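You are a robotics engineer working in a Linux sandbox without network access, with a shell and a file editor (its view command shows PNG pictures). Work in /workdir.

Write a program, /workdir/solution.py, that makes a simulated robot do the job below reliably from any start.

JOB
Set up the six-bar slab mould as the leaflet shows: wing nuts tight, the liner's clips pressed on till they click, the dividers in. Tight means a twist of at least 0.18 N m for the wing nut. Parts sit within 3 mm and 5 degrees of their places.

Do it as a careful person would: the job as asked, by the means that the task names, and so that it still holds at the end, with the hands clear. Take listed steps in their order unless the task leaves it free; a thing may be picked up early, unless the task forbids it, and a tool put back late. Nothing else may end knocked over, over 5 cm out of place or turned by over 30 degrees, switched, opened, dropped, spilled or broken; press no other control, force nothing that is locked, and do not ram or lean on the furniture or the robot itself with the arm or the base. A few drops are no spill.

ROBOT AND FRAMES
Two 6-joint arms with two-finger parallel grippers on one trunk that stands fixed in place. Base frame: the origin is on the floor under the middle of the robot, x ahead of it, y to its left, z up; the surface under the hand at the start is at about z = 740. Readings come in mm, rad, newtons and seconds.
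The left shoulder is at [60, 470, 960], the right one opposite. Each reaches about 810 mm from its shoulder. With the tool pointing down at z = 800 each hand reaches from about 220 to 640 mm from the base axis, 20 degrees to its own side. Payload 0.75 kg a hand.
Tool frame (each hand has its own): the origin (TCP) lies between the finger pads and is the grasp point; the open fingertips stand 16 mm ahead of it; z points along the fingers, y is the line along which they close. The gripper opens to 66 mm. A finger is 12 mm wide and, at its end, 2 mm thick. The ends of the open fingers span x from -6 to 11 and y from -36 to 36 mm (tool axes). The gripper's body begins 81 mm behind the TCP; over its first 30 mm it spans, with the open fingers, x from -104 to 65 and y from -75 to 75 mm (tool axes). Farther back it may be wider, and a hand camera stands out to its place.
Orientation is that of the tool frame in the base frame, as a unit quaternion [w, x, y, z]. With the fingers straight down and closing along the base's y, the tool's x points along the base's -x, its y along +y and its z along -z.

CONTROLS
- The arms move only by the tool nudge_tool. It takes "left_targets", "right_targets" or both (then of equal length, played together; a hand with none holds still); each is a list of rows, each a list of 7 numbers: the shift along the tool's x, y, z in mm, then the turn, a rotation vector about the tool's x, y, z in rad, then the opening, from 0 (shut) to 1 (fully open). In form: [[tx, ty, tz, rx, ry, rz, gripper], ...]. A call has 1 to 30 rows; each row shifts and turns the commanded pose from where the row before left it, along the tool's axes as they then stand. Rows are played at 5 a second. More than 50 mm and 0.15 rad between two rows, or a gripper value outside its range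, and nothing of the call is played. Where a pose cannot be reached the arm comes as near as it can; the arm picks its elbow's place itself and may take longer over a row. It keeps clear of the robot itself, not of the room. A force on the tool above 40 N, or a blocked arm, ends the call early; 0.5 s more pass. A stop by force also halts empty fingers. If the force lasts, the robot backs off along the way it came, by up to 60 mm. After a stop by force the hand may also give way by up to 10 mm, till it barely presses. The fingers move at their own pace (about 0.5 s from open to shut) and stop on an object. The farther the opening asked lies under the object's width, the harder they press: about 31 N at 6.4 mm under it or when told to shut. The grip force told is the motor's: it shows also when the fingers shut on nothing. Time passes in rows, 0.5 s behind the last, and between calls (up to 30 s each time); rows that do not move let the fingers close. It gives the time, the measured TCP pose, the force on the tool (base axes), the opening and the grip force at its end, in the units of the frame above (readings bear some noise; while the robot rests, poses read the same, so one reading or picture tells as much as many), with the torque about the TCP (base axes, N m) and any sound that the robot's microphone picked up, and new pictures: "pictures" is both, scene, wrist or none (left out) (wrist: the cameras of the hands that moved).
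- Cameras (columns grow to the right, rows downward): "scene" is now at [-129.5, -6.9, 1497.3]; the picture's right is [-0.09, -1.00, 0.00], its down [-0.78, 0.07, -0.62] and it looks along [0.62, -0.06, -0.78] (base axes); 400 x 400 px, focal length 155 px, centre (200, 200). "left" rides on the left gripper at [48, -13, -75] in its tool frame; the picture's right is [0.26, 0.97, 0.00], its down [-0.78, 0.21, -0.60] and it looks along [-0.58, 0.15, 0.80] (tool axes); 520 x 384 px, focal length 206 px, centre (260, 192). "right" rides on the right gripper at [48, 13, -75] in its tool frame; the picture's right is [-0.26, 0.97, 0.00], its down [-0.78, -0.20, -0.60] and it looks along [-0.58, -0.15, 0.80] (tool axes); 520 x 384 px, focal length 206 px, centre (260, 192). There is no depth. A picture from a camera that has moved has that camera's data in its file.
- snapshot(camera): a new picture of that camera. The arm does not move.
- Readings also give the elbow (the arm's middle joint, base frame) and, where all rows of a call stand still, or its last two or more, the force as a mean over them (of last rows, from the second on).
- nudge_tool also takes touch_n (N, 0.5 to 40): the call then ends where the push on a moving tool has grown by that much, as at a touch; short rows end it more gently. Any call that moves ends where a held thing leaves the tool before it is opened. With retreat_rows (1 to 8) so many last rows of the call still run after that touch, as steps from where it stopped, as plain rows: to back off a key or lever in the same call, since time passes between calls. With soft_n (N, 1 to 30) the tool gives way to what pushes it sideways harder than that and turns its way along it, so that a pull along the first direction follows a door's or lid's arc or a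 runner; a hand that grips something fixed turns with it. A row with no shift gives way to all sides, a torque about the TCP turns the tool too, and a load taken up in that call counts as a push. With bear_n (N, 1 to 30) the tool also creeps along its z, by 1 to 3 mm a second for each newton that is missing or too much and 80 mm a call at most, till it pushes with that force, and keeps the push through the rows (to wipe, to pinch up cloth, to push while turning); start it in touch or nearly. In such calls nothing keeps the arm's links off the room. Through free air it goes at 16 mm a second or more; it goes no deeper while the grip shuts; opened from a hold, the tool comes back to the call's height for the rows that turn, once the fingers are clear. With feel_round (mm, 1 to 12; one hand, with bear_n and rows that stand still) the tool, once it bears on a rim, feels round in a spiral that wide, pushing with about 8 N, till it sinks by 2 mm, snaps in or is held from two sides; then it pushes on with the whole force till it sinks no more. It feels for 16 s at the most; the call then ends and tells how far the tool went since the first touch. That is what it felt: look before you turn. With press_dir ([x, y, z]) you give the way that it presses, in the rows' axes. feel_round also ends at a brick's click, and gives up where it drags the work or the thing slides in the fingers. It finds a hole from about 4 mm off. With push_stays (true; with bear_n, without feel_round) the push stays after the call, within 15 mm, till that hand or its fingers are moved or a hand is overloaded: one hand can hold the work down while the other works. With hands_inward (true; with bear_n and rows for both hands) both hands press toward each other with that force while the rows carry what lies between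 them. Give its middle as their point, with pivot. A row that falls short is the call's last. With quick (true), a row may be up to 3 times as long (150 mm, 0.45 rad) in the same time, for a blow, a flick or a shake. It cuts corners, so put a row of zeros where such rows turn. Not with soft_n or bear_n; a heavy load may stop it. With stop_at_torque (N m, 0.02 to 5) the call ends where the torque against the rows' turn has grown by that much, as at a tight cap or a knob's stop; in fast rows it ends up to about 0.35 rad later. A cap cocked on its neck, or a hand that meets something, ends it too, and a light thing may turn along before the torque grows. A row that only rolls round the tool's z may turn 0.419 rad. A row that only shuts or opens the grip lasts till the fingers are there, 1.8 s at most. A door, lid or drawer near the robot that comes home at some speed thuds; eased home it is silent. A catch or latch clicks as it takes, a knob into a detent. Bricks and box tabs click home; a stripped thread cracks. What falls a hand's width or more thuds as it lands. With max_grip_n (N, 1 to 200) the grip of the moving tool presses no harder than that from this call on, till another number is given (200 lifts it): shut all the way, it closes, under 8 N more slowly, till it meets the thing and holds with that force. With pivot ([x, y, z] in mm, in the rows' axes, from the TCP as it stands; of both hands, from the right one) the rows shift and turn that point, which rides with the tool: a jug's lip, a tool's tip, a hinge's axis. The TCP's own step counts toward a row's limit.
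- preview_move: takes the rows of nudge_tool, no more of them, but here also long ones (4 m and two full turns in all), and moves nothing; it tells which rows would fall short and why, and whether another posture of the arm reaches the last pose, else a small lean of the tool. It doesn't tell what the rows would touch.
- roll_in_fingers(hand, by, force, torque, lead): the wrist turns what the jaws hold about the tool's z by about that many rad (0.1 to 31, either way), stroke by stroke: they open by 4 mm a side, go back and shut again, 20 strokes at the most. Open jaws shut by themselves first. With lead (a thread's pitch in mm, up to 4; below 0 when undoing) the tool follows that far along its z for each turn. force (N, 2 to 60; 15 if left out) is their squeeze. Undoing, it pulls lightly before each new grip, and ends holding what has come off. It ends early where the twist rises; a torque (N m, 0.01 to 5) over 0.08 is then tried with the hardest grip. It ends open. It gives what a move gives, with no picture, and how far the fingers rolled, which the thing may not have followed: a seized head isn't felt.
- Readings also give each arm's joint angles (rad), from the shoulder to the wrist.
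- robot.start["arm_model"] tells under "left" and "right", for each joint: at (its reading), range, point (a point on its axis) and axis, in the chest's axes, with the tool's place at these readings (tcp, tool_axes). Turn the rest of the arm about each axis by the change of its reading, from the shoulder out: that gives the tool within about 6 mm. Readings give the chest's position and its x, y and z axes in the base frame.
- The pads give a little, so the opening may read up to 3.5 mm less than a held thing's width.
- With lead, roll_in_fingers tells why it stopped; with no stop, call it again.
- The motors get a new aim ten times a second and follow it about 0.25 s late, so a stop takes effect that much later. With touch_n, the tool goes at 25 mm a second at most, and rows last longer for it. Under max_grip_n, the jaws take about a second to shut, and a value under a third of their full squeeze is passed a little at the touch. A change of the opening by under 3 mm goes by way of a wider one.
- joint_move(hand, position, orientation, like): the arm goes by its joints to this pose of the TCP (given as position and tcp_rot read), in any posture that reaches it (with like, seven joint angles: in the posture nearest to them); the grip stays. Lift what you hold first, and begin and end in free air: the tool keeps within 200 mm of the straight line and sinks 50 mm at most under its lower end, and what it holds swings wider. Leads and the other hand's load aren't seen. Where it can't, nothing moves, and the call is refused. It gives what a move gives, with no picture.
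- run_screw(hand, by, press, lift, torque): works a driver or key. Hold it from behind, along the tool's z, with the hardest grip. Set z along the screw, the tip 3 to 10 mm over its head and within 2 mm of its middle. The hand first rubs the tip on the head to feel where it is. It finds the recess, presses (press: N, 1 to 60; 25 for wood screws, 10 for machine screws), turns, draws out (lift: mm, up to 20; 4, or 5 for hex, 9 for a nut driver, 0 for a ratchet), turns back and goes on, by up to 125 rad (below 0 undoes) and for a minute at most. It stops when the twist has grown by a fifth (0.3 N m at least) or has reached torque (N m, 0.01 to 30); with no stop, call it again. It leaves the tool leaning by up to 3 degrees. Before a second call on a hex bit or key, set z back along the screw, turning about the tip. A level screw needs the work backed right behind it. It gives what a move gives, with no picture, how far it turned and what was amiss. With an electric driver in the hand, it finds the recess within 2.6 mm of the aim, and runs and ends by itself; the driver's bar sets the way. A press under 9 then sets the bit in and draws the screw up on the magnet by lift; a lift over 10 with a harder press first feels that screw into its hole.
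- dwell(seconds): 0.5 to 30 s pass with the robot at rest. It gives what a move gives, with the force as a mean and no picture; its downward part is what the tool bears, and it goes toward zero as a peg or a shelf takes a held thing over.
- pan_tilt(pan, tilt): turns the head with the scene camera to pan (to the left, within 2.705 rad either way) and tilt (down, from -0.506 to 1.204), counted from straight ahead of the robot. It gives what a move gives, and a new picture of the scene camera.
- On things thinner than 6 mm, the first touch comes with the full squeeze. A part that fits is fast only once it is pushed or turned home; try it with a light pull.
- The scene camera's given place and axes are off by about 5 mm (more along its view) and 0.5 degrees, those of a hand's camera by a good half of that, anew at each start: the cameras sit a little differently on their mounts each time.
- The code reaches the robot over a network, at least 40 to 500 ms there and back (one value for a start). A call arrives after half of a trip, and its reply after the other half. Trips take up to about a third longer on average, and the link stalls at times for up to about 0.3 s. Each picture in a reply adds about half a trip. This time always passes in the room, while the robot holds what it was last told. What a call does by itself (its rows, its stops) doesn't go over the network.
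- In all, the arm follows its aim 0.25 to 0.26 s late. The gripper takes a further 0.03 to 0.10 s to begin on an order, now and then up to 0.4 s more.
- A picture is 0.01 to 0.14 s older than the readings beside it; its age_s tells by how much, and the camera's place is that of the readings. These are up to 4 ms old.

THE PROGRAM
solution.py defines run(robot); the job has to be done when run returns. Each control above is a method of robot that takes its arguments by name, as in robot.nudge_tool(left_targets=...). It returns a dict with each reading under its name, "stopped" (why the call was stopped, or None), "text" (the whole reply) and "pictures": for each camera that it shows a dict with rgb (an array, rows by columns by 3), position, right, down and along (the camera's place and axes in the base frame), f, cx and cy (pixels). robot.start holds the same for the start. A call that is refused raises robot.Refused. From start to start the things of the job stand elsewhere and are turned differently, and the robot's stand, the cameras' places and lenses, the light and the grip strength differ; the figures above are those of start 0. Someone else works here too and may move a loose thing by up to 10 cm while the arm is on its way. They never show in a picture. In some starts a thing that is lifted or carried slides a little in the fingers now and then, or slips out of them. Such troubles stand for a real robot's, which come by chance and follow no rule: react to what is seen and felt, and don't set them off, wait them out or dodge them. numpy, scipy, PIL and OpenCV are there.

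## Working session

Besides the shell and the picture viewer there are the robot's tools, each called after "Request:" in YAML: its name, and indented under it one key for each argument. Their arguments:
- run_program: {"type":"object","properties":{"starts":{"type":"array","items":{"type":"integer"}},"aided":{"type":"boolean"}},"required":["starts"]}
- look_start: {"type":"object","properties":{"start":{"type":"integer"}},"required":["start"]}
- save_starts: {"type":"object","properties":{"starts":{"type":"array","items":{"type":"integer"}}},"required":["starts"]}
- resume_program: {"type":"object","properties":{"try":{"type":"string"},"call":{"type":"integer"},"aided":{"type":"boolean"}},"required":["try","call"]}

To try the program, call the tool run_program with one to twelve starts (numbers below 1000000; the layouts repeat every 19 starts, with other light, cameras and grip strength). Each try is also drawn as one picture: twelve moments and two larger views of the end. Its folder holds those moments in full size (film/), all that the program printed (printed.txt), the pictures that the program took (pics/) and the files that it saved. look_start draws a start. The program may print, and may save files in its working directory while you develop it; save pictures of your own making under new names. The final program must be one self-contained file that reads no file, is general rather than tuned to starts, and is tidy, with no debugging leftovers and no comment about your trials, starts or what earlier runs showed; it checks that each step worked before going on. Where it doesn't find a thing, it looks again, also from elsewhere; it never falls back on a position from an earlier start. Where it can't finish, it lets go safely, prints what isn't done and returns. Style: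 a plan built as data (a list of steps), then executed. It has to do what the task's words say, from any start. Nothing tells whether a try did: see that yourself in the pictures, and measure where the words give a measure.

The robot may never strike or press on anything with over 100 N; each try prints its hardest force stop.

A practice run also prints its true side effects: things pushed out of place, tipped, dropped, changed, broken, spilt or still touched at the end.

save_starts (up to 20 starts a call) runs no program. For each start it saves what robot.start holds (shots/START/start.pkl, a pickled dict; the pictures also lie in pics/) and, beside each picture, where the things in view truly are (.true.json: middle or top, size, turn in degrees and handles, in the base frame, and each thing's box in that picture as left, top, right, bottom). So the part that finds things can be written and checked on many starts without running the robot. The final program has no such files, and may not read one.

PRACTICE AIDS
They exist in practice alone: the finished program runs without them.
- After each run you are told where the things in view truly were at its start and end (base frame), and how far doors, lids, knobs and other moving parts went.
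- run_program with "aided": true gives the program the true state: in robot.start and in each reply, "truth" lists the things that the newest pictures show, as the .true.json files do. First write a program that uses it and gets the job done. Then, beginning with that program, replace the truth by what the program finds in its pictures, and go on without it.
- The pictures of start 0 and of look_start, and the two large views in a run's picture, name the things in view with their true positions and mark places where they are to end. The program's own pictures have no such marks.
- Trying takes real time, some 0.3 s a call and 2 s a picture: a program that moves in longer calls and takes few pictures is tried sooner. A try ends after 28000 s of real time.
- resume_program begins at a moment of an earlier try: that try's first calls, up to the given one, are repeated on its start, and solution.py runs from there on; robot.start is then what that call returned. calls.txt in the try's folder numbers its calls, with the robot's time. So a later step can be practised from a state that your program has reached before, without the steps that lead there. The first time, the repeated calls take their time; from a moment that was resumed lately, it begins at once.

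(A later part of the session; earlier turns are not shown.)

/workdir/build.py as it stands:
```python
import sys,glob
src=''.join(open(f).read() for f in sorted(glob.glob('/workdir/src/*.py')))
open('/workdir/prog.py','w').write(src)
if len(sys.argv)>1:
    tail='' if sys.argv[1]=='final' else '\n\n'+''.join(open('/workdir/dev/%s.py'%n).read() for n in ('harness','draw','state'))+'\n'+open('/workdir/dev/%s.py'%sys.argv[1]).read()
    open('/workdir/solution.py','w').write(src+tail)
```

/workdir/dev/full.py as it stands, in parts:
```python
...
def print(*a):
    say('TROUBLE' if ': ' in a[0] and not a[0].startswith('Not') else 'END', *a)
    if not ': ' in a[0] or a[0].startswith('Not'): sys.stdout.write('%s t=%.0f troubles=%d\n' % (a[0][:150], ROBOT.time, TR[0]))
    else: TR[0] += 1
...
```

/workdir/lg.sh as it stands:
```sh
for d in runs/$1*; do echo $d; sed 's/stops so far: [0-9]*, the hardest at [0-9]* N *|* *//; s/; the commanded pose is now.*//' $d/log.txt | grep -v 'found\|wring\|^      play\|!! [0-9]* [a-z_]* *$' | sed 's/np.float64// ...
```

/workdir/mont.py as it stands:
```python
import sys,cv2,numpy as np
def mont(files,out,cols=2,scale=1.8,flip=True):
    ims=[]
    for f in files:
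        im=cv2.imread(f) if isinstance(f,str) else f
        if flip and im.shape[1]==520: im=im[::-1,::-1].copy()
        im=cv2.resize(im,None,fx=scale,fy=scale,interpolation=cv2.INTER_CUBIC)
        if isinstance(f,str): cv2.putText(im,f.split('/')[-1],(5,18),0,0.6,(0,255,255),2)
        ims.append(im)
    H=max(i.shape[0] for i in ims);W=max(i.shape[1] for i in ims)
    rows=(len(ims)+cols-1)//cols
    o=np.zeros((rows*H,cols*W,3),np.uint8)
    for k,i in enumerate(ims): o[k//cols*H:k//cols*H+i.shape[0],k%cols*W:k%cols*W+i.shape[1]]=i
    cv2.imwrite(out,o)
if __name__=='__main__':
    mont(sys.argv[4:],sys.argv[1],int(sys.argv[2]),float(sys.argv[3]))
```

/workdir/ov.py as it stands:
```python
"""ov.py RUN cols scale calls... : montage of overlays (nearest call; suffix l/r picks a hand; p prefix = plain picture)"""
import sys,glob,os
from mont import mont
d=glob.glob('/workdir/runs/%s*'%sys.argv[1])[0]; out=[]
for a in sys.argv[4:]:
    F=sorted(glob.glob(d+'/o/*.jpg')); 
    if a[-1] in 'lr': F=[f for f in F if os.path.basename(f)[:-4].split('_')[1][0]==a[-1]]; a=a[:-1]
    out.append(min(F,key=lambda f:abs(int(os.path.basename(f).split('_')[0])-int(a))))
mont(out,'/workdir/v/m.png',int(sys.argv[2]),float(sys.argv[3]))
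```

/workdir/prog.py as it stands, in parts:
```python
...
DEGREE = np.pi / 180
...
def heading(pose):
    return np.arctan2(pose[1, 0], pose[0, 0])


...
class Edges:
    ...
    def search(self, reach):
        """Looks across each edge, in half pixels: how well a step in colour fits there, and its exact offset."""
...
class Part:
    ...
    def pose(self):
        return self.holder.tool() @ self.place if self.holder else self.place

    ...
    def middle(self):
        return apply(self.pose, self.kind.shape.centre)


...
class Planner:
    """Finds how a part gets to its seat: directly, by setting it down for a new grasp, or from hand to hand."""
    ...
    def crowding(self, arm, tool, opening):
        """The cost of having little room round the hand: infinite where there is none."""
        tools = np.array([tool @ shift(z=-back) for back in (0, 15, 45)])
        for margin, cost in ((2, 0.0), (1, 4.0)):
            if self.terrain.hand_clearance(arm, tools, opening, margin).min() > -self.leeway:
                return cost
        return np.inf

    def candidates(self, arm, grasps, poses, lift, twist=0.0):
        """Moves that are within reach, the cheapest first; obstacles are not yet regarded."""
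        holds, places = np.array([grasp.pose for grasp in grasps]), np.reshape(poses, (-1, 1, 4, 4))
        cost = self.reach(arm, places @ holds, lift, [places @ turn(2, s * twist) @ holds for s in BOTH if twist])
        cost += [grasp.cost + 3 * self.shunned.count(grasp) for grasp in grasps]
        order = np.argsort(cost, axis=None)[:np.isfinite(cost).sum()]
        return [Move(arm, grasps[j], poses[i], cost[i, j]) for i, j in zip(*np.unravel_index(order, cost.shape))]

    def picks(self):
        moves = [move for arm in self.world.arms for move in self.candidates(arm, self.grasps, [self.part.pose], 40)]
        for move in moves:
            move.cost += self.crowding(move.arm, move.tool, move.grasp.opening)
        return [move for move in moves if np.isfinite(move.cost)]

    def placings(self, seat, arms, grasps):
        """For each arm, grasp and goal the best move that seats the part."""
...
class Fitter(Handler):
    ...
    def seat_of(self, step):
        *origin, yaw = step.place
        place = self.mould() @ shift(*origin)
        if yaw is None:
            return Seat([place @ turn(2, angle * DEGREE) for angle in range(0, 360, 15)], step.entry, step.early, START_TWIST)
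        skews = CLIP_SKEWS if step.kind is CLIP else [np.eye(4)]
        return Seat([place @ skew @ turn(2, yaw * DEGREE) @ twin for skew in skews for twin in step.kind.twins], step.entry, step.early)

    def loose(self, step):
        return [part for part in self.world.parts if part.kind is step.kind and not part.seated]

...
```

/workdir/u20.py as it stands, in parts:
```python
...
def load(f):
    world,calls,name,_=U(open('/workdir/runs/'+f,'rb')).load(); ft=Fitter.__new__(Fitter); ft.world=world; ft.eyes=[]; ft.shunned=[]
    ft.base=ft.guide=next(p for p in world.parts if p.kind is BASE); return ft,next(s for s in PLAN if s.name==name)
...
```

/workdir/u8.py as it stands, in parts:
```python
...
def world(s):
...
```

View /workdir/v/m.png

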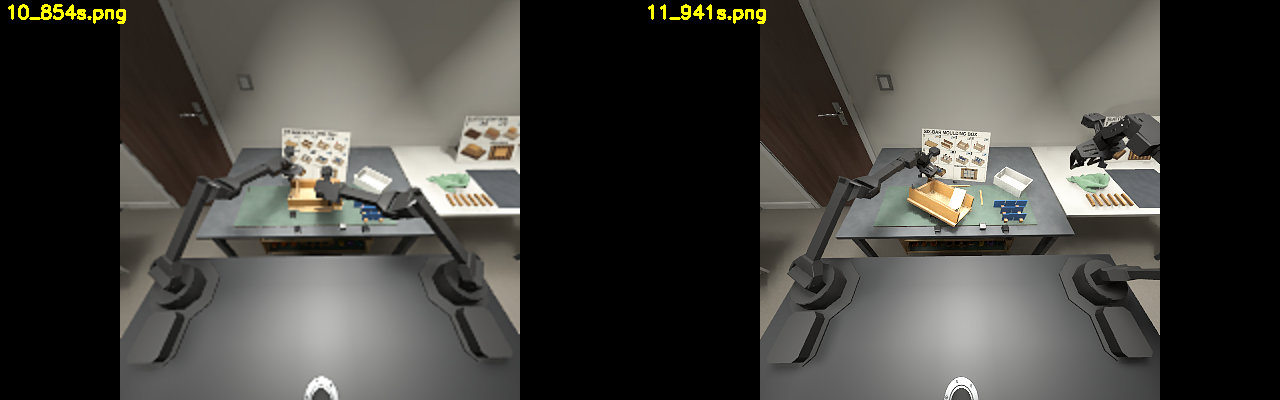

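```bash
cd /workdir && cat u20.py; awk '/put in the right end wall/{f=1} f' runs/050_start41/log.txt | sed 's/array//g; s/np.float64//g' | cut -c1-200 | head -50; grep -n -B8 -A6 'no free way' runs/050_start39/log.txt | cut -c1-200; ls runs/050_start41/state*
```

```text
from dv import *
exec(open('/workdir/dev/state.py').read().split('import glob')[0])
def load(f):
    world,calls,name,_=U(open('/workdir/runs/'+f,'rb')).load(); ft=Fitter.__new__(Fitter); ft.world=world; ft.eyes=[]; ft.shunned=[]
    ft.base=ft.guide=next(p for p in world.parts if p.kind is BASE); return ft,next(s for s in PLAN if s.name==name)
if __name__=='__main__':
    f,st=load('044_start38/state_303.pkl'); arm=f.world.arms[0]; nut=[p for p in f.world.parts if p.kind is NUT and p.seated][-1]
    low=f.fork(arm,apply(f.base.pose,st.place[:3]),.49,3)[0]
    for yaw in range(0,180,30):
        r=astride(arm,low,turn(2,yaw*DEGREE),-20); print(yaw,r,heading(arm.tool(rolled(arm,low,[r])[0]))/DEGREE)
STEP put in the right end wall [108 274s cpu 68 mem 411]
  [112 288s] took end wall [ 0. -0.] left w 12 11.5 True lean 15.2 [ 0.4 1. -0.3]
TROUBLE put in the right end wall: the end wall slipped out of the fingers
  [116 297s] found end wall 81.5 [ 64.5 370.1 30.3] 179.7
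STEP put in the right end wall [116 297s cpu 77 mem 411]
  [120 312s] took end wall [ 1. -0.] left w 12 11.5 True lean 14.9 [-0.3 1.5 -0.3]
  [132 339s] took end wall [ 0. -0.] right w 12 11.5 True lean 15.3 [-1.5 -0.4 -0.8]
  [133 340s] approach right early 0.0 lean 15.1 cost 0.6
  [135 351s] watcher 2
  [137 353s] align [-0.3 -0.8 -0.6] [0.3 1.1 0.7] 0
  [140 355s] depth [[ 0.2 -1. 56.8] [ 0.2 -1.1 57.8]] 0
  [143 358s] depth [[ 0.6 -0.2 39.8] [ 0.6 -0.5 39.9]] 0
  [144 361s] down [[ 1.6 -0.3 1.3] [ 1.6 -0.6 1.1]]
  [148 364s] jump right end wall 47.9 184 72.0 181 [-1.51 0.44 2.41 0. 0.01 -0. ]
  [149 364s] left at [[-0.3 -0.9 -0.4] [-0.3 -1.7 -0.8]] 0 (([  40., -101.,   45.]), 180.0, 0)
STEP put in the left end wall [149 364s cpu 90 mem 411]
  [149 364s] shove end wall [ 63.9 369.7 31.1] [26. 15. 0.]
TROUBLE put in the left end wall: the left arm finds no free way
STEP put in the left end wall [149 364s cpu 91 mem 411]
  [149 364s] shove end wall [ 63.9 369.7 31.1] [26. 15. 0.]
TROUBLE put in the left end wall: the left arm finds no free way
STEP put in the left end wall [149 364s cpu 93 mem 411]
  [149 364s] shove end wall [ 63.9 369.7 31.1] [26. 15. 0.]
TROUBLE put in the left end wall: the left arm finds no free way
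STEP put in the left end wall [149 364s cpu 94 mem 411]
GIVEN UP put in the left end wall
24-  [47 155s] align [-0.7 -0.5 -2.1] [1. 0.5 2.5] 0
25-  [50 158s] depth [[ 0.5 -0.3 62.9] [-1. -0.3 62.1]] 0
26-  [53 161s] depth [[ 0.1 -0.6 54.7] [-0.9 -0.6 53.5]] 0
27-  [54 164s] down [[ 0.1 -0.4 54.3] [-0.9 -0.4 53. ]]
28-  [59 168s] left at [[ 0.4 -0.3 -0.6] [ 1.7 -0.3 0. ]] 0 (array([114.,   0.,  45.]), -90.0, 180)
29-STEP put on the near long wall [59 168s cpu 47 mem 416]
30-  [63 181s] took long wall [0. 0.] left w 18 17.5 True lean 30.2 [-1.6 0.3 0.4]
31-  [64 182s] approach left early 0.0 lean 30.0 cost 2.3
32:TROUBLE put on the near long wall: the left arm finds no free way
33-STEP put on the near long wall [70 195s cpu 53 mem 416]
34-  [70 195s] approach left early 0.0 lean 30.0 cost 2.3
35-  [73 209s] watcher 2
36-  [75 210s] jump right long wall 72.2 156 89.7 158 [ 1.17 0.77 0.67 0.01 -0.01 0. ]
37-  [77 213s] align [0.4 0.6 0.4] [1.1 0.7 0.5] 0
38-  [80 217s] depth [[-0.6 1. 59.8] [-0. 1. 59.6]] 0
runs/050_start41/state_000.pkl
runs/050_start41/state_029.pkl
runs/050_start41/state_061.pkl
runs/050_start41/state_081.pkl
runs/050_start41/state_108.pkl
runs/050_start41/state_116.pkl
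runs/050_start41/state_149.pkl
```

```bash
cd /workdir && export OMP_NUM_THREADS=1 && python3 build.py full && cat > u21.py <<'E'
from u20 import *
f,st=load('050_start41/state_149.pkl')
for p in f.world.parts: print(p.kind.name, p.middle.round(), round(heading(p.pose)/DEGREE), round(p.pose[2,2],2), p.seated)
part=f.loose(st)[0]
pl=Planner(f.world,part)
print('picks',len(pl.picks()), 'placings', len(pl.placings(f.seat_of(st),f.world.arms,pl.grasps)))
for arm in f.world.arms:
    c=pl.candidates(arm,pl.grasps,[part.pose],40); print(arm.name,len(c),[(round(m.cost,1),pl.crowding(arm,m.tool,m.grasp.opening)) for m in c[:5]], arm.joints)
E
python3 u21.py; python3 ov.py 050_start41 3 0.6 110l 112l 113l 115l 116l 119l
```

```text
base [40. -0. 43.] 0 1.0 True
long wall [113.  -0.  45.] -90 -1.0 True
long wall [-34.   0.  45.] -90 1.0 True
end wall [  39. -102.   45.] 0 1.0 True
liner [  86. -386.   29.] 96 1.0 False
long divider [ -35. -300.   30.] -90 1.0 False
short divider [ -80. -300.   31.] -90 1.0 False
short divider [-125. -301.   31.] -90 1.0 False
clip [-52. 252.  13.] 44 1.0 False
clip [-174.   72.    4.] -174 1.0 False
clip [-115.  -77.   14.] 140 1.0 False
clip [-168. -216.    9.] -116 0.95 False
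wing nut [-75. 346.   8.] 60 1.0 False
wing nut [-135.  125.    9.] 21 1.0 False
wing nut [ 37. 339.   9.] 6 1.0 False
wing nut [-124.  378.    8.] -42 1.0 False
end wall [ 64. 370.  31.] 179 -1.0 False
picks 0 placings 76
left 10 [(np.float64(5.0), inf), (np.float64(5.0), inf), (np.float64(5.2), inf), (np.float64(5.2), inf), (np.float64(6.8), inf)] [ 0.66  0.64  1.41  1.06  0.51 -0.83]
right 0 [] [ 0.64  0.94  0.69 -0.14  1.36 -2.48]
```

View /workdir/v/m.png

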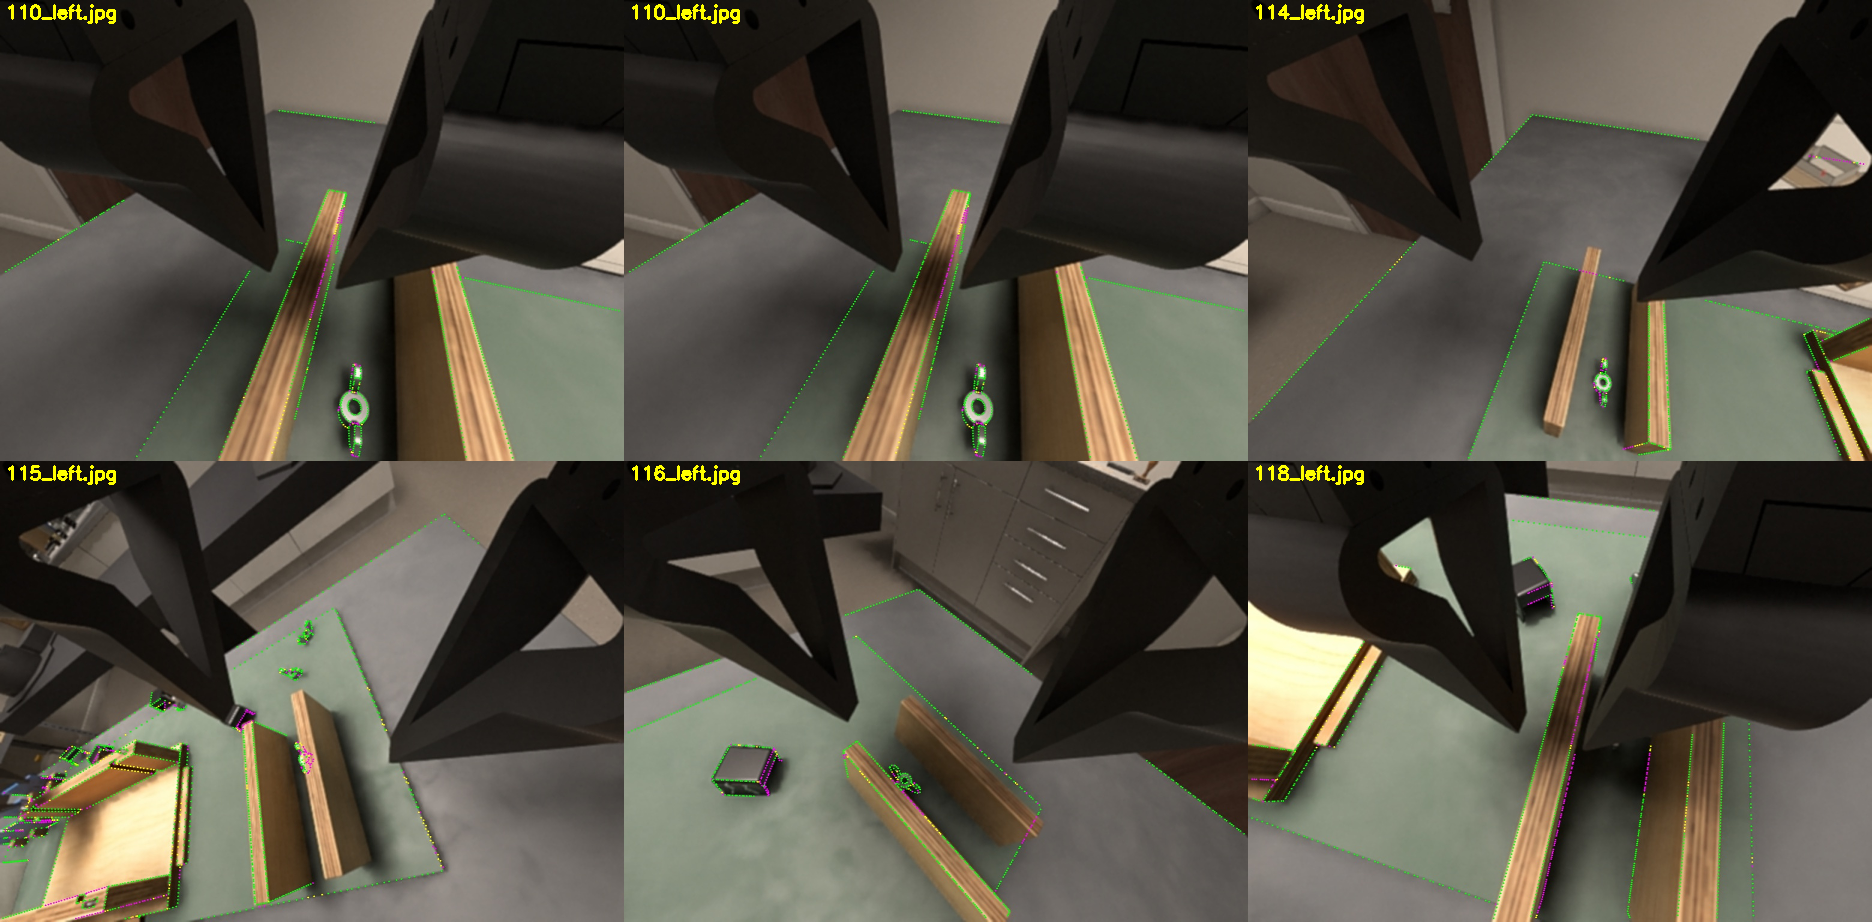

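```bash
cd /workdir && cat src/g_*.py
```

```text
# ---------------------------------------------------------------- finding things

BACKDROPS = [MATERIALS.index(name) for name in ('table', 'green', 'base', 'wood', 'batten', 'white', 'blue')]
LOOK_ALIKE = {'wood': ('wood', 'base', 'batten', 'hole'), 'blue': ('blue',), 'white': ('white',),
              'steel': ('steel', 'black', 'hole', 'room'), 'black': ('steel', 'black', 'hole', 'room')}


def map_of(view, image, xs, ys, z):
    """An image laid on the plane at height z; NaN where that is out of view, or behind the robot or a known thing."""
    local = apply(inverse(view.camera), np.stack(np.broadcast_arrays(xs[:, None], ys, z), -1))
    pixels = view.pixels(local)
    covered = (lookup(view.hidden, pixels, 1.0) > 0.01) | (lookup(view.depth, pixels) < local[..., 2] - 6)
    return np.where(covered, np.nan, lookup(image, pixels))


def board_maps(picture, xs, ys):
    """Two maps that are positive where a picture shows the board's green and the base's pale wood, else negative."""
    view = View(picture, read_camera(picture))
    view.hidden[view.rgb.max(2) < 55] = 1
    light, (_, redness, blueness) = view.tones[..., 0], np.moveaxis(view.tones - np.median(view.tones, (0, 1)), -1, 0)
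    green = ramp(-redness, 0.06, 0.22)
    pale = np.maximum(ramp(light, 5.15, 5.4), ramp(redness - blueness, 0.4, 0.8) * ramp(light, 4.8, 5.1))
    return [np.nan_to_num(map_of(view, image, xs, ys, 749 + z) - 0.5) for image, z in ((green, 0), (pale, BASE_TOP))]


def find_board(pictures):
    """The rough pose of the green board, with the pale base on it, in the robot's frame."""
    xs, ys = np.arange(100.0, 900, 4), np.arange(-760.0, 760, 4)
    green, pale = np.sum([board_maps(picture, xs, ys) for picture in pictures], 0, np.float32)
    x, y = np.meshgrid(np.arange(-200.0, 201, 4), np.arange(-480.0, 481, 4), indexing='ij')
    best = (-np.inf,)
    for yaw in np.arange(-8, 9) * DEGREE:
        u, v = x * np.cos(yaw) + y * np.sin(yaw), y * np.cos(yaw) - x * np.sin(yaw)
        score = 0
        for image, inside in ((green, np.minimum(150 - np.abs(u), 425 - np.abs(v))),
                              (pale, np.minimum(95 - np.abs(u - BASE_X), 145 - np.abs(v)))):
            rim = (np.clip(inside / 4, -1, 1) * (np.abs(inside) < 35)).astype(np.float32)
            score = score + cv2.matchTemplate(image, rim, cv2.TM_CCORR)
        i, j = np.unravel_index(score.argmax(), score.shape)
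        best = max(best, (score[i, j], xs[i] + 200, ys[j] + 480, yaw))
    return shift(best[1], best[2], 749) @ turn(2, best[3])


def ramp(values, low, high):
    return np.clip((values - low) / (high - low), 0, 1)


def grown(mask, pixels):
    return cv2.dilate(mask.astype(np.uint8), np.ones((2 * pixels + 1,) * 2)) > 0


def ground(x, y):
    """The height of the board or the table at a place."""
    return np.where((np.abs(x) < 150) & (np.abs(y) < 425), 0.0, TABLE)


def strangeness(view, material, faces_up):
    """How much each pixel differs from the bare surface that should be there."""
    result, small = np.full(material.shape, np.inf, np.float32), view.tones[::4, ::4]
    for index, up in product(BACKDROPS, (True, False)):
        region, hue = (material == index) & (faces_up == up), (TOP_TONES if up else SIDE_TONES)[index, 1:]
        bare = (region & (view.hidden == 0))[::4, ::4] & (norm(small[..., 1:] - hue) < 1.5 * HUE_SPREAD[index])
        if bare.sum() > 20:
            usual = middle = np.median(small[bare], 0)
            for width in (0.35, 0.2, 0.12):
                weight = bare * np.exp(-(norm(small - usual) / width) ** 2)
                total, weight = (cv2.GaussianBlur(image, (0, 0), 5) for image in (small * weight[..., None], weight))
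                usual = (total + 0.02 * middle) / (weight[..., None] + 0.02)
            distance = norm((view.tones - cv2.resize(usual, tuple(view.size))) * np.float32([1, 1.5, 1.5]))
            result = np.where(grown(region, 4), np.minimum(result, distance), result)
    return result


def shown(view, material):
    """For each pixel, from 0 to 1, whether it has the colour of wood, of a divider or of the liner's rim."""
    warmth = view.tones[..., 1] - view.tones[..., 2]
    if material == 'wood':
        return ramp(warmth, 0.45, 0.85) * (0.3 + 0.7 * ramp(view.tones[..., 0] - np.median(view.tones[..., 0]), -0.35, 0))
    if material == 'blue':
        return ramp(-warmth, 0.3, 0.7)
    return ramp(cv2.morphologyEx(view.tones[..., 0], cv2.MORPH_TOPHAT, np.ones((11, 11))), 0.04, 0.25) * ramp(-warmth, -0.6, -0.35)


def new_edges(view, kind, things):
    """For each pixel, from 0 to 1, whether a sharp edge in the colour of a kind shows; NaN where known things have edges."""
    depth, behind, faces_up = view.backdrop(things)
    other_face, farther, contrast = (cv2.morphologyEx(image.astype(np.float32), cv2.MORPH_GRADIENT, np.ones((3, 3)))
                                     for image in (2 * behind + faces_up, depth, view.tones))
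    busy = grown((other_face > 0) | (farther > 25) | (behind == MATERIALS.index('wood')) & faces_up, 2)
    sharp = ramp(norm(contrast) - cv2.blur(norm(contrast), (13, 13)), 0.05, 0.16) * ~busy * (view.hidden == 0)
    sharp *= grown(shown(view, kind.material) > 0.2, 3) if kind.lying else 1
    return np.where(busy, np.nan, cv2.dilate(sharp, np.ones((3, 3))))


def evidence(view, kind, things):
    """For each pixel, from 0 to 1, whether it shows the material of a kind; NaN where a known thing looks alike."""
    depth, behind, faces_up = view.backdrop(things)
    view.depth = depth.astype(np.float32)
    if kind.small:
        warmth = view.tones[..., 1] - view.tones[..., 2]
        likely = ramp(strangeness(view, behind, faces_up), 0.08, 0.3) * ramp(-np.abs(warmth - 0.1), -0.9, -0.6)
    else:
        likely = shown(view, kind.material)
    alike = grown(np.isin(behind, [MATERIALS.index(name) for name in LOOK_ALIKE[kind.material]]), 3)
    return np.where(alike, np.nan, cv2.dilate(likely.astype(np.float32), np.ones((2, 2)))).astype(np.float32)


def stencil(kind, pose, cell):
    """Weights that add up what lies within the outline of a part's upper half, less what lies round it."""
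    size = int((kind.shape.radius + 10) / cell)
    inside, top = np.zeros((2 * size + 1,) * 2, np.uint8), apply(pose, kind.shape.points)[:, 2].max()
    for points in (apply(pose, solid.points) for solid in kind.shape.solids):
        if points[:, 2].max() > 0.45 * top:
            cv2.fillConvexPoly(inside, cv2.convexHull(np.int32((points[:, 1::-1] / cell + size) * 8)), 1, shift=3)
    gap = ndimage.distance_transform_edt(inside == 0) * cell
    around = (gap > 1.5 * cell) & (gap < 10 + cell)
    return (inside / inside.sum() - around / around.sum()).astype(np.float32)


def agreement(views, clues, xs, ys, z):
    """A map of how far all views agree that there is something at height z."""
    layers = np.array([map_of(view, clue, xs, ys, z) for view, clue in zip(views, clues)])
    total = np.nansum(np.log(0.15 + layers), 0) + 0.7 * np.log(0.3)
    return (np.exp(total / (np.isfinite(layers).sum(0) + 0.7)) - 0.15).astype(np.float32)


def without_lines(image, length):
    """Takes out lines along the board's axes that are so many cells long: edges and shadows."""
    return image - np.maximum(*(ndimage.grey_opening(image, size) for size in ((1, length), (length, 1))))


def guesses(views, clues, kind, things, xs, ys):
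    """Poses in an area at which the views agree on the material and outline of a kind, the likeliest first."""
    cell, shares, turns = (1.5, (0.3, 0.85), 12) if kind.small else (2.5, (1.0,), 60)
    xs, ys = (np.arange(low, high, cell, dtype=np.float32) for low, high in (xs, ys))
    floor = heights(things, xs, ys) if kind.small else ground(xs[:, None], ys)
    best, which, poses = np.zeros(floor.shape, np.float32), np.zeros(floor.shape, int), []
    for rest in kind.rests()[:1 if kind.small else 2]:
        height = apply(rest, kind.shape.points)[:, 2].max()
        maps = [np.mean([agreement(views, clues, xs, ys, level + share * height) for share in shares], 0)
                for level in ([floor] if kind.small else [0, TABLE])]
        maps = [without_lines(maps[0], 55)] if kind.small else maps
        for pose in turn(2, np.arange(turns) * np.pi / turns) @ rest:
            matches = [cv2.filter2D(image, -1, stencil(kind, pose, cell), borderType=cv2.BORDER_CONSTANT) for image in maps]
            match = np.where(floor == 0, matches[0], matches[-1])
            which[match > best], best = len(poses), np.maximum(best, match)
            poses.append(pose)
    best[leaflet_height(xs[:, None], ys) > 30] = 0
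    if kind.small:
        best[grown(floor > 5, 6)] *= 0.5  # known things cast shadows
    while best.max() > 0.1:
        i, j = np.unravel_index(best.argmax(), best.shape)
        pose = shift(xs[i], ys[j], floor[i, j]) @ poses[which[i, j]]
        yield pose
        outline = cv2.convexHull(apply(pose, kind.shape.points)[:, 1::-1].astype(np.float32))
        taken = cv2.fillConvexPoly(np.zeros(best.shape, np.uint8), np.int32((outline - (ys[0], xs[0])) / cell), 1)
        best[grown(taken, 5)] = 0


def on_line(point, way):
    return frame(Rotation.align_vectors([way], [X])[0].as_matrix(), point)


def layings(shape):
    """Poses in which one of the long edges of a shape's box runs along the x axis, through the origin."""
    edges = [edge[::s] for edge in block(*zip(shape.low, shape.high), 'room').edges for s in BOTH if norm(edge[1] - edge[0]) > 100]
    places = [on_line(start + share * (end - start), unit(end - start)) for start, end in edges for share in np.linspace(0.1, 0.9, 17)]
    return (turn(0, np.arange(0, 360, 10) * DEGREE)[:, None] @ inverse(np.array(places))).reshape(-1, 4, 4)


def tumbled(views, kind, things, xs, ys):
    """Poses of any slant that a large part may have in an area: laid along lines in space on which the views show edges."""
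    cell, shape, clues = 3.0, kind.shape, [new_edges(view, kind, things) for view in views]
    xs, ys, zs = (np.arange(low, high, cell, dtype=np.float32) for low, high in (xs, ys, (TABLE, 160)))
    space = np.stack([np.nansum([map_of(view, clue, xs, ys, z) - 0.3 for view, clue in zip(views, clues)], 0) for z in zs], -1)
    space = np.sqrt(np.maximum(space, 0)) * (leaflet_height(xs[:, None], ys) < 30)[..., None]
    corner, dots = np.array([xs[0], ys[0], zs[0]]), shape.dots[::len(shape.dots) // 90]

    def support(points):
        return ndimage.map_coordinates(space, ((points - corner) / cell).T, order=1).mean(0)

    peaks = corner + cell * np.column_stack(np.unravel_index(np.argpartition(-space, 2000, None)[:2000], space.shape))
    starts, ends = peaks[RANDOM.integers(2000, size=(2, 60000))]
    ways = unit(ends - starts)
    worth = support(starts[:, None] + ways[:, None] * np.arange(0, 90, 7)[:, None]) * (norm(ends - starts) > 20)
    for _ in range(6):
        start, way = starts[worth.argmax()], ways[worth.argmax()]
        poses = on_line(start + 42 * way, way) @ layings(shape)
        for size in (4, 3, 2, 1):
            poses = poses[np.argsort(-support(apply(poses, dots)))[:30]]
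            steps = np.array([from_vector(step) for step in RANDOM.standard_normal((30, 6)) * size / np.repeat((1, 70), 3)])
            poses = np.concatenate([poses, (poses[:, None] @ steps).reshape(-1, 4, 4)])
        yield poses[support(apply(poses, dots)).argmax()]
        worth[(norm(np.cross(starts - start, way)) < 16) & (np.abs(ways @ way) > 0.95)] = 0


def best_views(views, points, things, count):
    """The views that show most of some points, from near by and from different sides."""
    worth, directions = [], []
    for view in views:
        local = apply(inverse(view.camera), points)
        depth = cast(view.camera, things, local[:, :2] / np.maximum(local[:, 2:], 1))[0]
        shown = (lookup(view.hidden, view.pixels(local)[None], 1.0)[0] == 0) & (depth > local[:, 2] - 3) & (local[:, 2] > 20)
        worth.append(shown.mean() ** 2 / norm(local).mean())
        directions.append(unit(view.camera[:3, 3] - points.mean(0)))
    worth, chosen = np.array(worth), []
    while worth.max() > 0 and len(chosen) < count:
        chosen.append(worth.argmax())
        worth *= 1 - 0.5 * np.exp(-(norm(np.array(directions) - directions[chosen[-1]]) / 0.3) ** 2)
        worth[chosen] = 0
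    return [views[i] for i in chosen]


def about_middle(kind, pose, covariance):
    """A covariance that is given about a part's middle in the board's axes, in the part's own axes."""
    carry = adjoint(frame(pose[:3, :3].T, kind.shape.centre))
    return carry @ covariance @ carry.T


def overlaps(kind, pose, things):
    """Whether a part at this pose would be inside something else."""
    points = apply(pose, np.vstack([0.7 * solid.skin(kind.shape.radius / 5) + 0.3 * solid.points.mean(0) for solid in kind.shape.solids]))
    for shape, other in things:
        local = apply(inverse(other), points)
        inside = norm(local - shape.centre) < 0.8 * shape.radius if shape.radius < 40 else depth_outside(shape, local) < -1.5
        if inside.mean() > 0.15:
            return True
    return False


def identify(views, kind, guess, things, enough):
    """The best fit of a kind near a guess. It is tried in more and more poses until a share of its edges is `enough`."""
    views = best_views(views, apply(guess, kind.shape.skin(kind.shape.radius / 3)), things, 5)
    middle, fits = apply(guess, kind.shape.centre), []

    def attempt(pose, covariance, tries=1):
        fit = best_fit(views, kind.shape, pose, about_middle(kind, pose, covariance), things, tries)
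        if fit and fit.count > 25 and not overlaps(kind, fit.pose, things):
            fits.append(fit)
            fits.sort(key=lambda fit: -fit.merit - 0.03 * fit.pose[2, 2])

    if kind.small:
        place = shift(*middle[:2], apply(guess, kind.shape.points)[:, 2].min()) @ turn(2, heading(guess))
        rounds = [[place @ turn(2, yaw * DEGREE) @ rest for yaw in range(0, 360 if number else 180, 45)]
                  for number, rest in enumerate(kind.rests())]
    else:
        flips = [turn(axis, np.pi) for axis in range(3)]
        poses = [guess] + [guess @ frame(None, kind.shape.centre) @ flip @ frame(None, -kind.shape.centre) for flip in flips]
        rounds = [[pose for pose in poses if kind is not LINER or pose[2, 2] > -0.5]]  # upside down it has too few edges to tell
    for poses in rounds:
        for pose in poses:
            attempt(pose, spread((5, 5, 3), (9, 9, 14)) if kind.small else spread((4, 4, 2), 2))
        if fits and fits[0].share >= enough:
            return fits[0]
    for fit in fits[:3]:
        attempt(fit.pose, spread(3, 14) if kind.small else spread(6, 4), 4)
    return fits[0] if fits else None


def find(views, kind, things, area, count, hints=()):
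    """Fits of up to so many parts of a kind that are not among the known things; `hints` are poses to try first."""
    clues, fits = [evidence(view, kind, things) for view in views], []
    likely = islice(guesses(views, clues, kind, things, *area), count + 2 + 8 * kind.small)
    for guess in chain(hints, likely, () if kind.small else tumbled(views, kind, things, *area)):
        fit = identify(views, kind, guess, things + [(kind.shape, fit.pose) for fit in fits], 0.62)
        fits += [fit] if fit and fit.merit > (0.55 if kind is NUT else 0.5) else []
        if sum(fit.merit > (0.62 if kind is NUT else 0.54) for fit in fits) >= count:
            break
    return sorted(fits, key=lambda fit: -fit.merit)[:count]


STOCK = {LONG_WALL: 2, END_WALL: 2, LINER: 1, LONG_DIVIDER: 1, SHORT_DIVIDER: 2, CLIP: 4, NUT: 4}  # the large ones first
WORK_AREA = np.array([(-200, 330), (-600, 600)])
SURVEY_SPOTS = np.array([(30, 20), (0, 80), (-120, 40), (-120, 200), (-120, 340), (-100, 460), (0, 330), (80, 460),
                         (130, 330), (90, 190)])  # of the left hand; those of the right one are mirrored


class Finder(Mover):
    """Looks for parts."""

    def discover(self, views, kind, area, hints=()):
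        """Notes the parts of a kind that the views show in an area and that are not known yet."""
        wanted = STOCK[kind] - sum(part.kind is kind for part in self.world.parts)
        fits = find(views, kind, self.world.things(), area, wanted, hints) if wanted else []
        for fit in fits:
            note('found', kind.name, fit.share * 100, apply(fit.pose, kind.shape.centre), np.degrees(np.arccos(fit.pose[2, 2])))
            self.world.add(kind, fit.pose, about_middle(kind, fit.pose, spread(1.5, 3 if kind.small else 1)))
        return fits

    def explore(self):
        """Looks over the whole table with both hands; a second time it does so from other places."""
        views = []
        for arm in self.world.arms:
            self.park(self.world.other(arm))
            spots = SURVEY_SPOTS + RANDOM.uniform(-50, 50, SURVEY_SPOTS.shape) * self.world.surveyed
            views += self.survey(arm, spots * (1, arm.side))
        if min(arm.sightings for arm in self.world.arms) < 10:
            raise Trouble('the hand cameras do not find the board')
        for kind in STOCK:
            self.discover(views, kind, WORK_AREA)
        self.world.surveyed = True

    def circle(self, target, distances, slant, count):
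        """Pictures of a point from different sides, by the free hand that gets there best."""
        def ease(arm):
            return np.sort(np.r_[self.viewpoints(arm, target, distances)[1], np.full(100, 20)])[:100].mean()
        arm, terrain = min((arm for arm in self.world.arms if not arm.held), key=ease), Terrain(self.world)
        views = []
        for _ in range(count):
            joints, cost, directions = self.viewpoints(arm, target, distances)
            cost += (np.arccos(directions[:, 2]) / DEGREE - slant) ** 2 / 300
            cost += 5 * (terrain.clearance(target + directions[:, None] * np.arange(30, 140, 6)[:, None], 1) < 0)
            for view in views:
                cost += 5 * np.exp(-(norm(directions - unit(view.camera[:3, 3] - target)) / (slant * DEGREE)) ** 2)
            views.append(self.travel(arm, self.first_free(arm, joints, cost), grip=FULL_OPENING, look=True))
        return views

    def seek(self, part, hints):
        """Looks for a lost part round the place where it was last."""
        target = np.r_[np.clip(part.middle[:2], *WORK_AREA.T), 20]
        area = np.clip(target[:2, None] + np.array([-1, 1]) * (150 + part.kind.shape.radius), WORK_AREA[:, :1], WORK_AREA[:, 1:])
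        views = []
        for distances, slant in (((240, 300), 25), ((200, 260), 45)):
            views += self.circle(target, distances, slant, 3)
            if self.discover(views, part.kind, area, hints):
                return

    def inspect(self, part):
        """Makes sure from close by how a small part lies."""
        views = self.circle(part.middle, (140, 180), 45, 2)
        fit = identify(views, part.kind, part.pose, self.world.things([part]), 0.88)
        note('inspect', fit and (fit.share * 100, apply(fit.pose, part.kind.shape.centre).round(), (heading(fit.pose) / DEGREE).round(), np.degrees(np.arccos(fit.pose[2, 2])).round()), truth_of(ROBOT, part.kind, part.middle))
        if fit is None or fit.share < 0.6:
            self.world.lose(part)
            raise Trouble('the %s is not where it was' % part.kind.name)
        self.world.put(part, fit.pose, about_middle(part.kind, fit.pose, spread(1.5, 3)))
        part.inspected = True
```

```bash
cd /workdir && cat > u22.py <<'E'
import re,glob
for f in sorted(glob.glob('runs/050_start*/log.txt')):
    cur=None
    for l in open(f):
        if l.startswith('STEP') or l.startswith('TROUBLE'):
            if cur and cur['n']: print(f[5:16],cur)
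            cur=dict(name=l[17:27],n=0,h=[],beh=[],t=l.split('[')[-1].split()[1]) if l.startswith('STEP tighten') else None
        elif cur is not None:
            m=re.search(r'stroke (\S+) (\S+) (\S+)',l)
            if m: cur['n']+=1; cur['h']=m[1]+' after %d zeros'%cur.setdefault('z',0); cur['z']+=float(m[1])==0; cur['beh']+=[(m[1],int(float(m[3])))]*(float(m[3])>30)
            m=re.search(r'fork (\S+) (\S+)',l)
            if m: cur['lean']=m[2]
            m=re.search(r'wring (\S+) (\S+)',l)
            if m: cur.setdefault('w',[]).append(int(float(m[1])))
E
python3 u22.py | cut -c1-330; grep -h STEP runs/050_start42/log.txt | cut -c1-70
```

```text
050_start38 {'name': 'near left ', 'n': 12, 'h': '0.4 after 0 zeros', 'beh': [], 't': '435s', 'lean': '2.0', 'z': 0, 'w': [-44, -53]}
050_start38 {'name': 'near right', 'n': 13, 'h': '0.3 after 0 zeros', 'beh': [], 't': '653s', 'lean': '0.0', 'z': 0, 'w': [-25, -55]}
050_start38 {'name': 'far left w', 'n': 30, 'h': '0.0 after 15 zeros', 'beh': [('3.6', 96), ('0.0', 98), ('0.0', 40), ('0.0', 44), ('0.0', 44), ('0.0', 44)], 't': '837s', 'lean': '30.0', 'z': 16}
050_start39 {'name': 'near left ', 'n': 14, 'h': '0.1 after 0 zeros', 'beh': [('0.1', 94)], 't': '422s', 'lean': '4.0', 'z': 0, 'w': [-35, -60]}
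050_start39 {'name': 'near right', 'n': 13, 'h': '0.1 after 0 zeros', 'beh': [], 't': '620s', 'lean': '0.0', 'z': 0, 'w': [-43, -57]}
050_start39 {'name': 'far left w', 'n': 5, 'h': '4.9 after 0 zeros', 'beh': [('5.6', 86)], 't': '805s', 'lean': '32.0', 'z': 0, 'w': [-28, -27, -30, -27, -26, -37, -110]}
050_start39 {'name': 'far left w', 'n': 21, 'h': '0.1 after 0 zeros', 'beh': [('3.9', 88), ('3.4', 96), ('1.9', 94), ('1.3', 58), ('0.9', 78)], 't': '883s', 'lean': '34.0', 'z': 0, 'w': [-21, -15, -21, -23, -24, -14]}
050_start39 {'name': 'far left w', 'n': 11, 'h': '0.0 after 9 zeros', 'beh': [('0.0', 60), ('0.0', 144), ('0.0', 88)], 't': '1136s', 'lean': '34.0', 'z': 10, 'w': [1, 0, -7, -25, -32, -33, -31, -35, -27, -22, -7, 0, -10, -10, -16, -23, -20, -22, -13, -47]}
050_start39 {'name': 'far right ', 'n': 15, 'h': '0.0 after 0 zeros', 'beh': [('5.6', 76)], 't': '1394s', 'lean': '26.0', 'z': 1, 'w': [-52]}
050_start42 {'name': 'near left ', 'n': 13, 'h': '0.1 after 0 zeros', 'beh': [], 't': '388s', 'lean': '0.0', 'z': 0, 'w': [-47]}
050_start42 {'name': 'near right', 'n': 13, 'h': '0.2 after 0 zeros', 'beh': [], 't': '555s', 'lean': '0.0', 'z': 0, 'w': [-55]}
050_start42 {'name': 'far left w', 'n': 12, 'h': '0.4 after 0 zeros', 'beh': [], 't': '721s', 'lean': '10.0', 'z': 0, 'w': [-46]}
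050_start42 {'name': 'far right ', 'n': 12, 'h': '0.4 after 0 zeros', 'beh': [], 't': '919s', 'lean': '4.0', 'z': 0, 'w': [-43, -45, -63]}
050_start45 {'name': 'near left ', 'n': 13, 'h': '0.0 after 0 zeros', 'beh': [], 't': '439s', 'lean': '0.0', 'z': 1, 'w': [-49]}
050_start45 {'name': 'near right', 'n': 12, 'h': '0.4 after 0 zeros', 'beh': [], 't': '645s', 'lean': '2.0', 'z': 0, 'w': [-43, -59]}
050_start48 {'name': 'near left ', 'n': 13, 'h': '0.2 after 0 zeros', 'beh': [], 't': '395s', 'lean': '0.0', 'z': 0, 'w': [-48]}
050_start48 {'name': 'near right', 'n': 13, 'h': '0.3 after 0 zeros', 'beh': [], 't': '602s', 'lean': '2.0', 'z': 0, 'w': [-31, -55]}
050_start48 {'name': 'far left w', 'n': 30, 'h': '0.0 after 14 zeros', 'beh': [('5.2', 88), ('0.6', 64), ('0.0', 58)], 't': '773s', 'lean': '26.0', 'z': 15, 'w': [-3, -26, -36, -33, -30, -32, -28, -3]}
050_start48 {'name': 'far left w', 'n': 30, 'h': '0.0 after 29 zeros', 'beh': [], 't': '1172s', 'lean': '32.0', 'z': 30, 'w': [-8, -14, -14, -11, -8, -15, -36, -14, -14]}
STEP find the parts [0 0s cpu 1 mem 110]
STEP put on the far long wall [29 71s cpu 41 mem 417]
STEP put on the near long wall [55 145s cpu 58 mem 417]
STEP put in the right end wall [86 212s cpu 74 mem 417]
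STEP put in the left end wall [122 286s cpu 94 mem 417]
STEP start the near left wing nut [163 346s cpu 107 mem 417]
STEP tighten the near left wing nut [180 388s cpu 118 mem 417]
STEP start the near right wing nut [238 520s cpu 127 mem 417]
STEP tighten the near right wing nut [254 555s cpu 134 mem 417]
STEP start the far left wing nut [311 684s cpu 143 mem 417]
STEP tighten the far left wing nut [329 721s cpu 149 mem 417]
STEP start the far right wing nut [391 851s cpu 155 mem 417]
STEP tighten the far right wing nut [421 919s cpu 165 mem 417]
STEP put in the liner [476 1043s cpu 173 mem 417]
STEP press on the far right clip [493 1073s cpu 179 mem 417]
STEP press on the far left clip [510 1117s cpu 197 mem 417]
STEP press on the near right clip [528 1165s cpu 211 mem 417]
STEP press on the near left clip [586 1257s cpu 224 mem 417]
STEP press on the near left clip [676 1388s cpu 239 mem 417]
STEP put in the long divider [688 1404s cpu 241 mem 417]
STEP put in the left short divider [714 1449s cpu 254 mem 417]
STEP put in the right short divider [738 1495s cpu 269 mem 417]
STEP check the mould [759 1534s cpu 281 mem 417]
```

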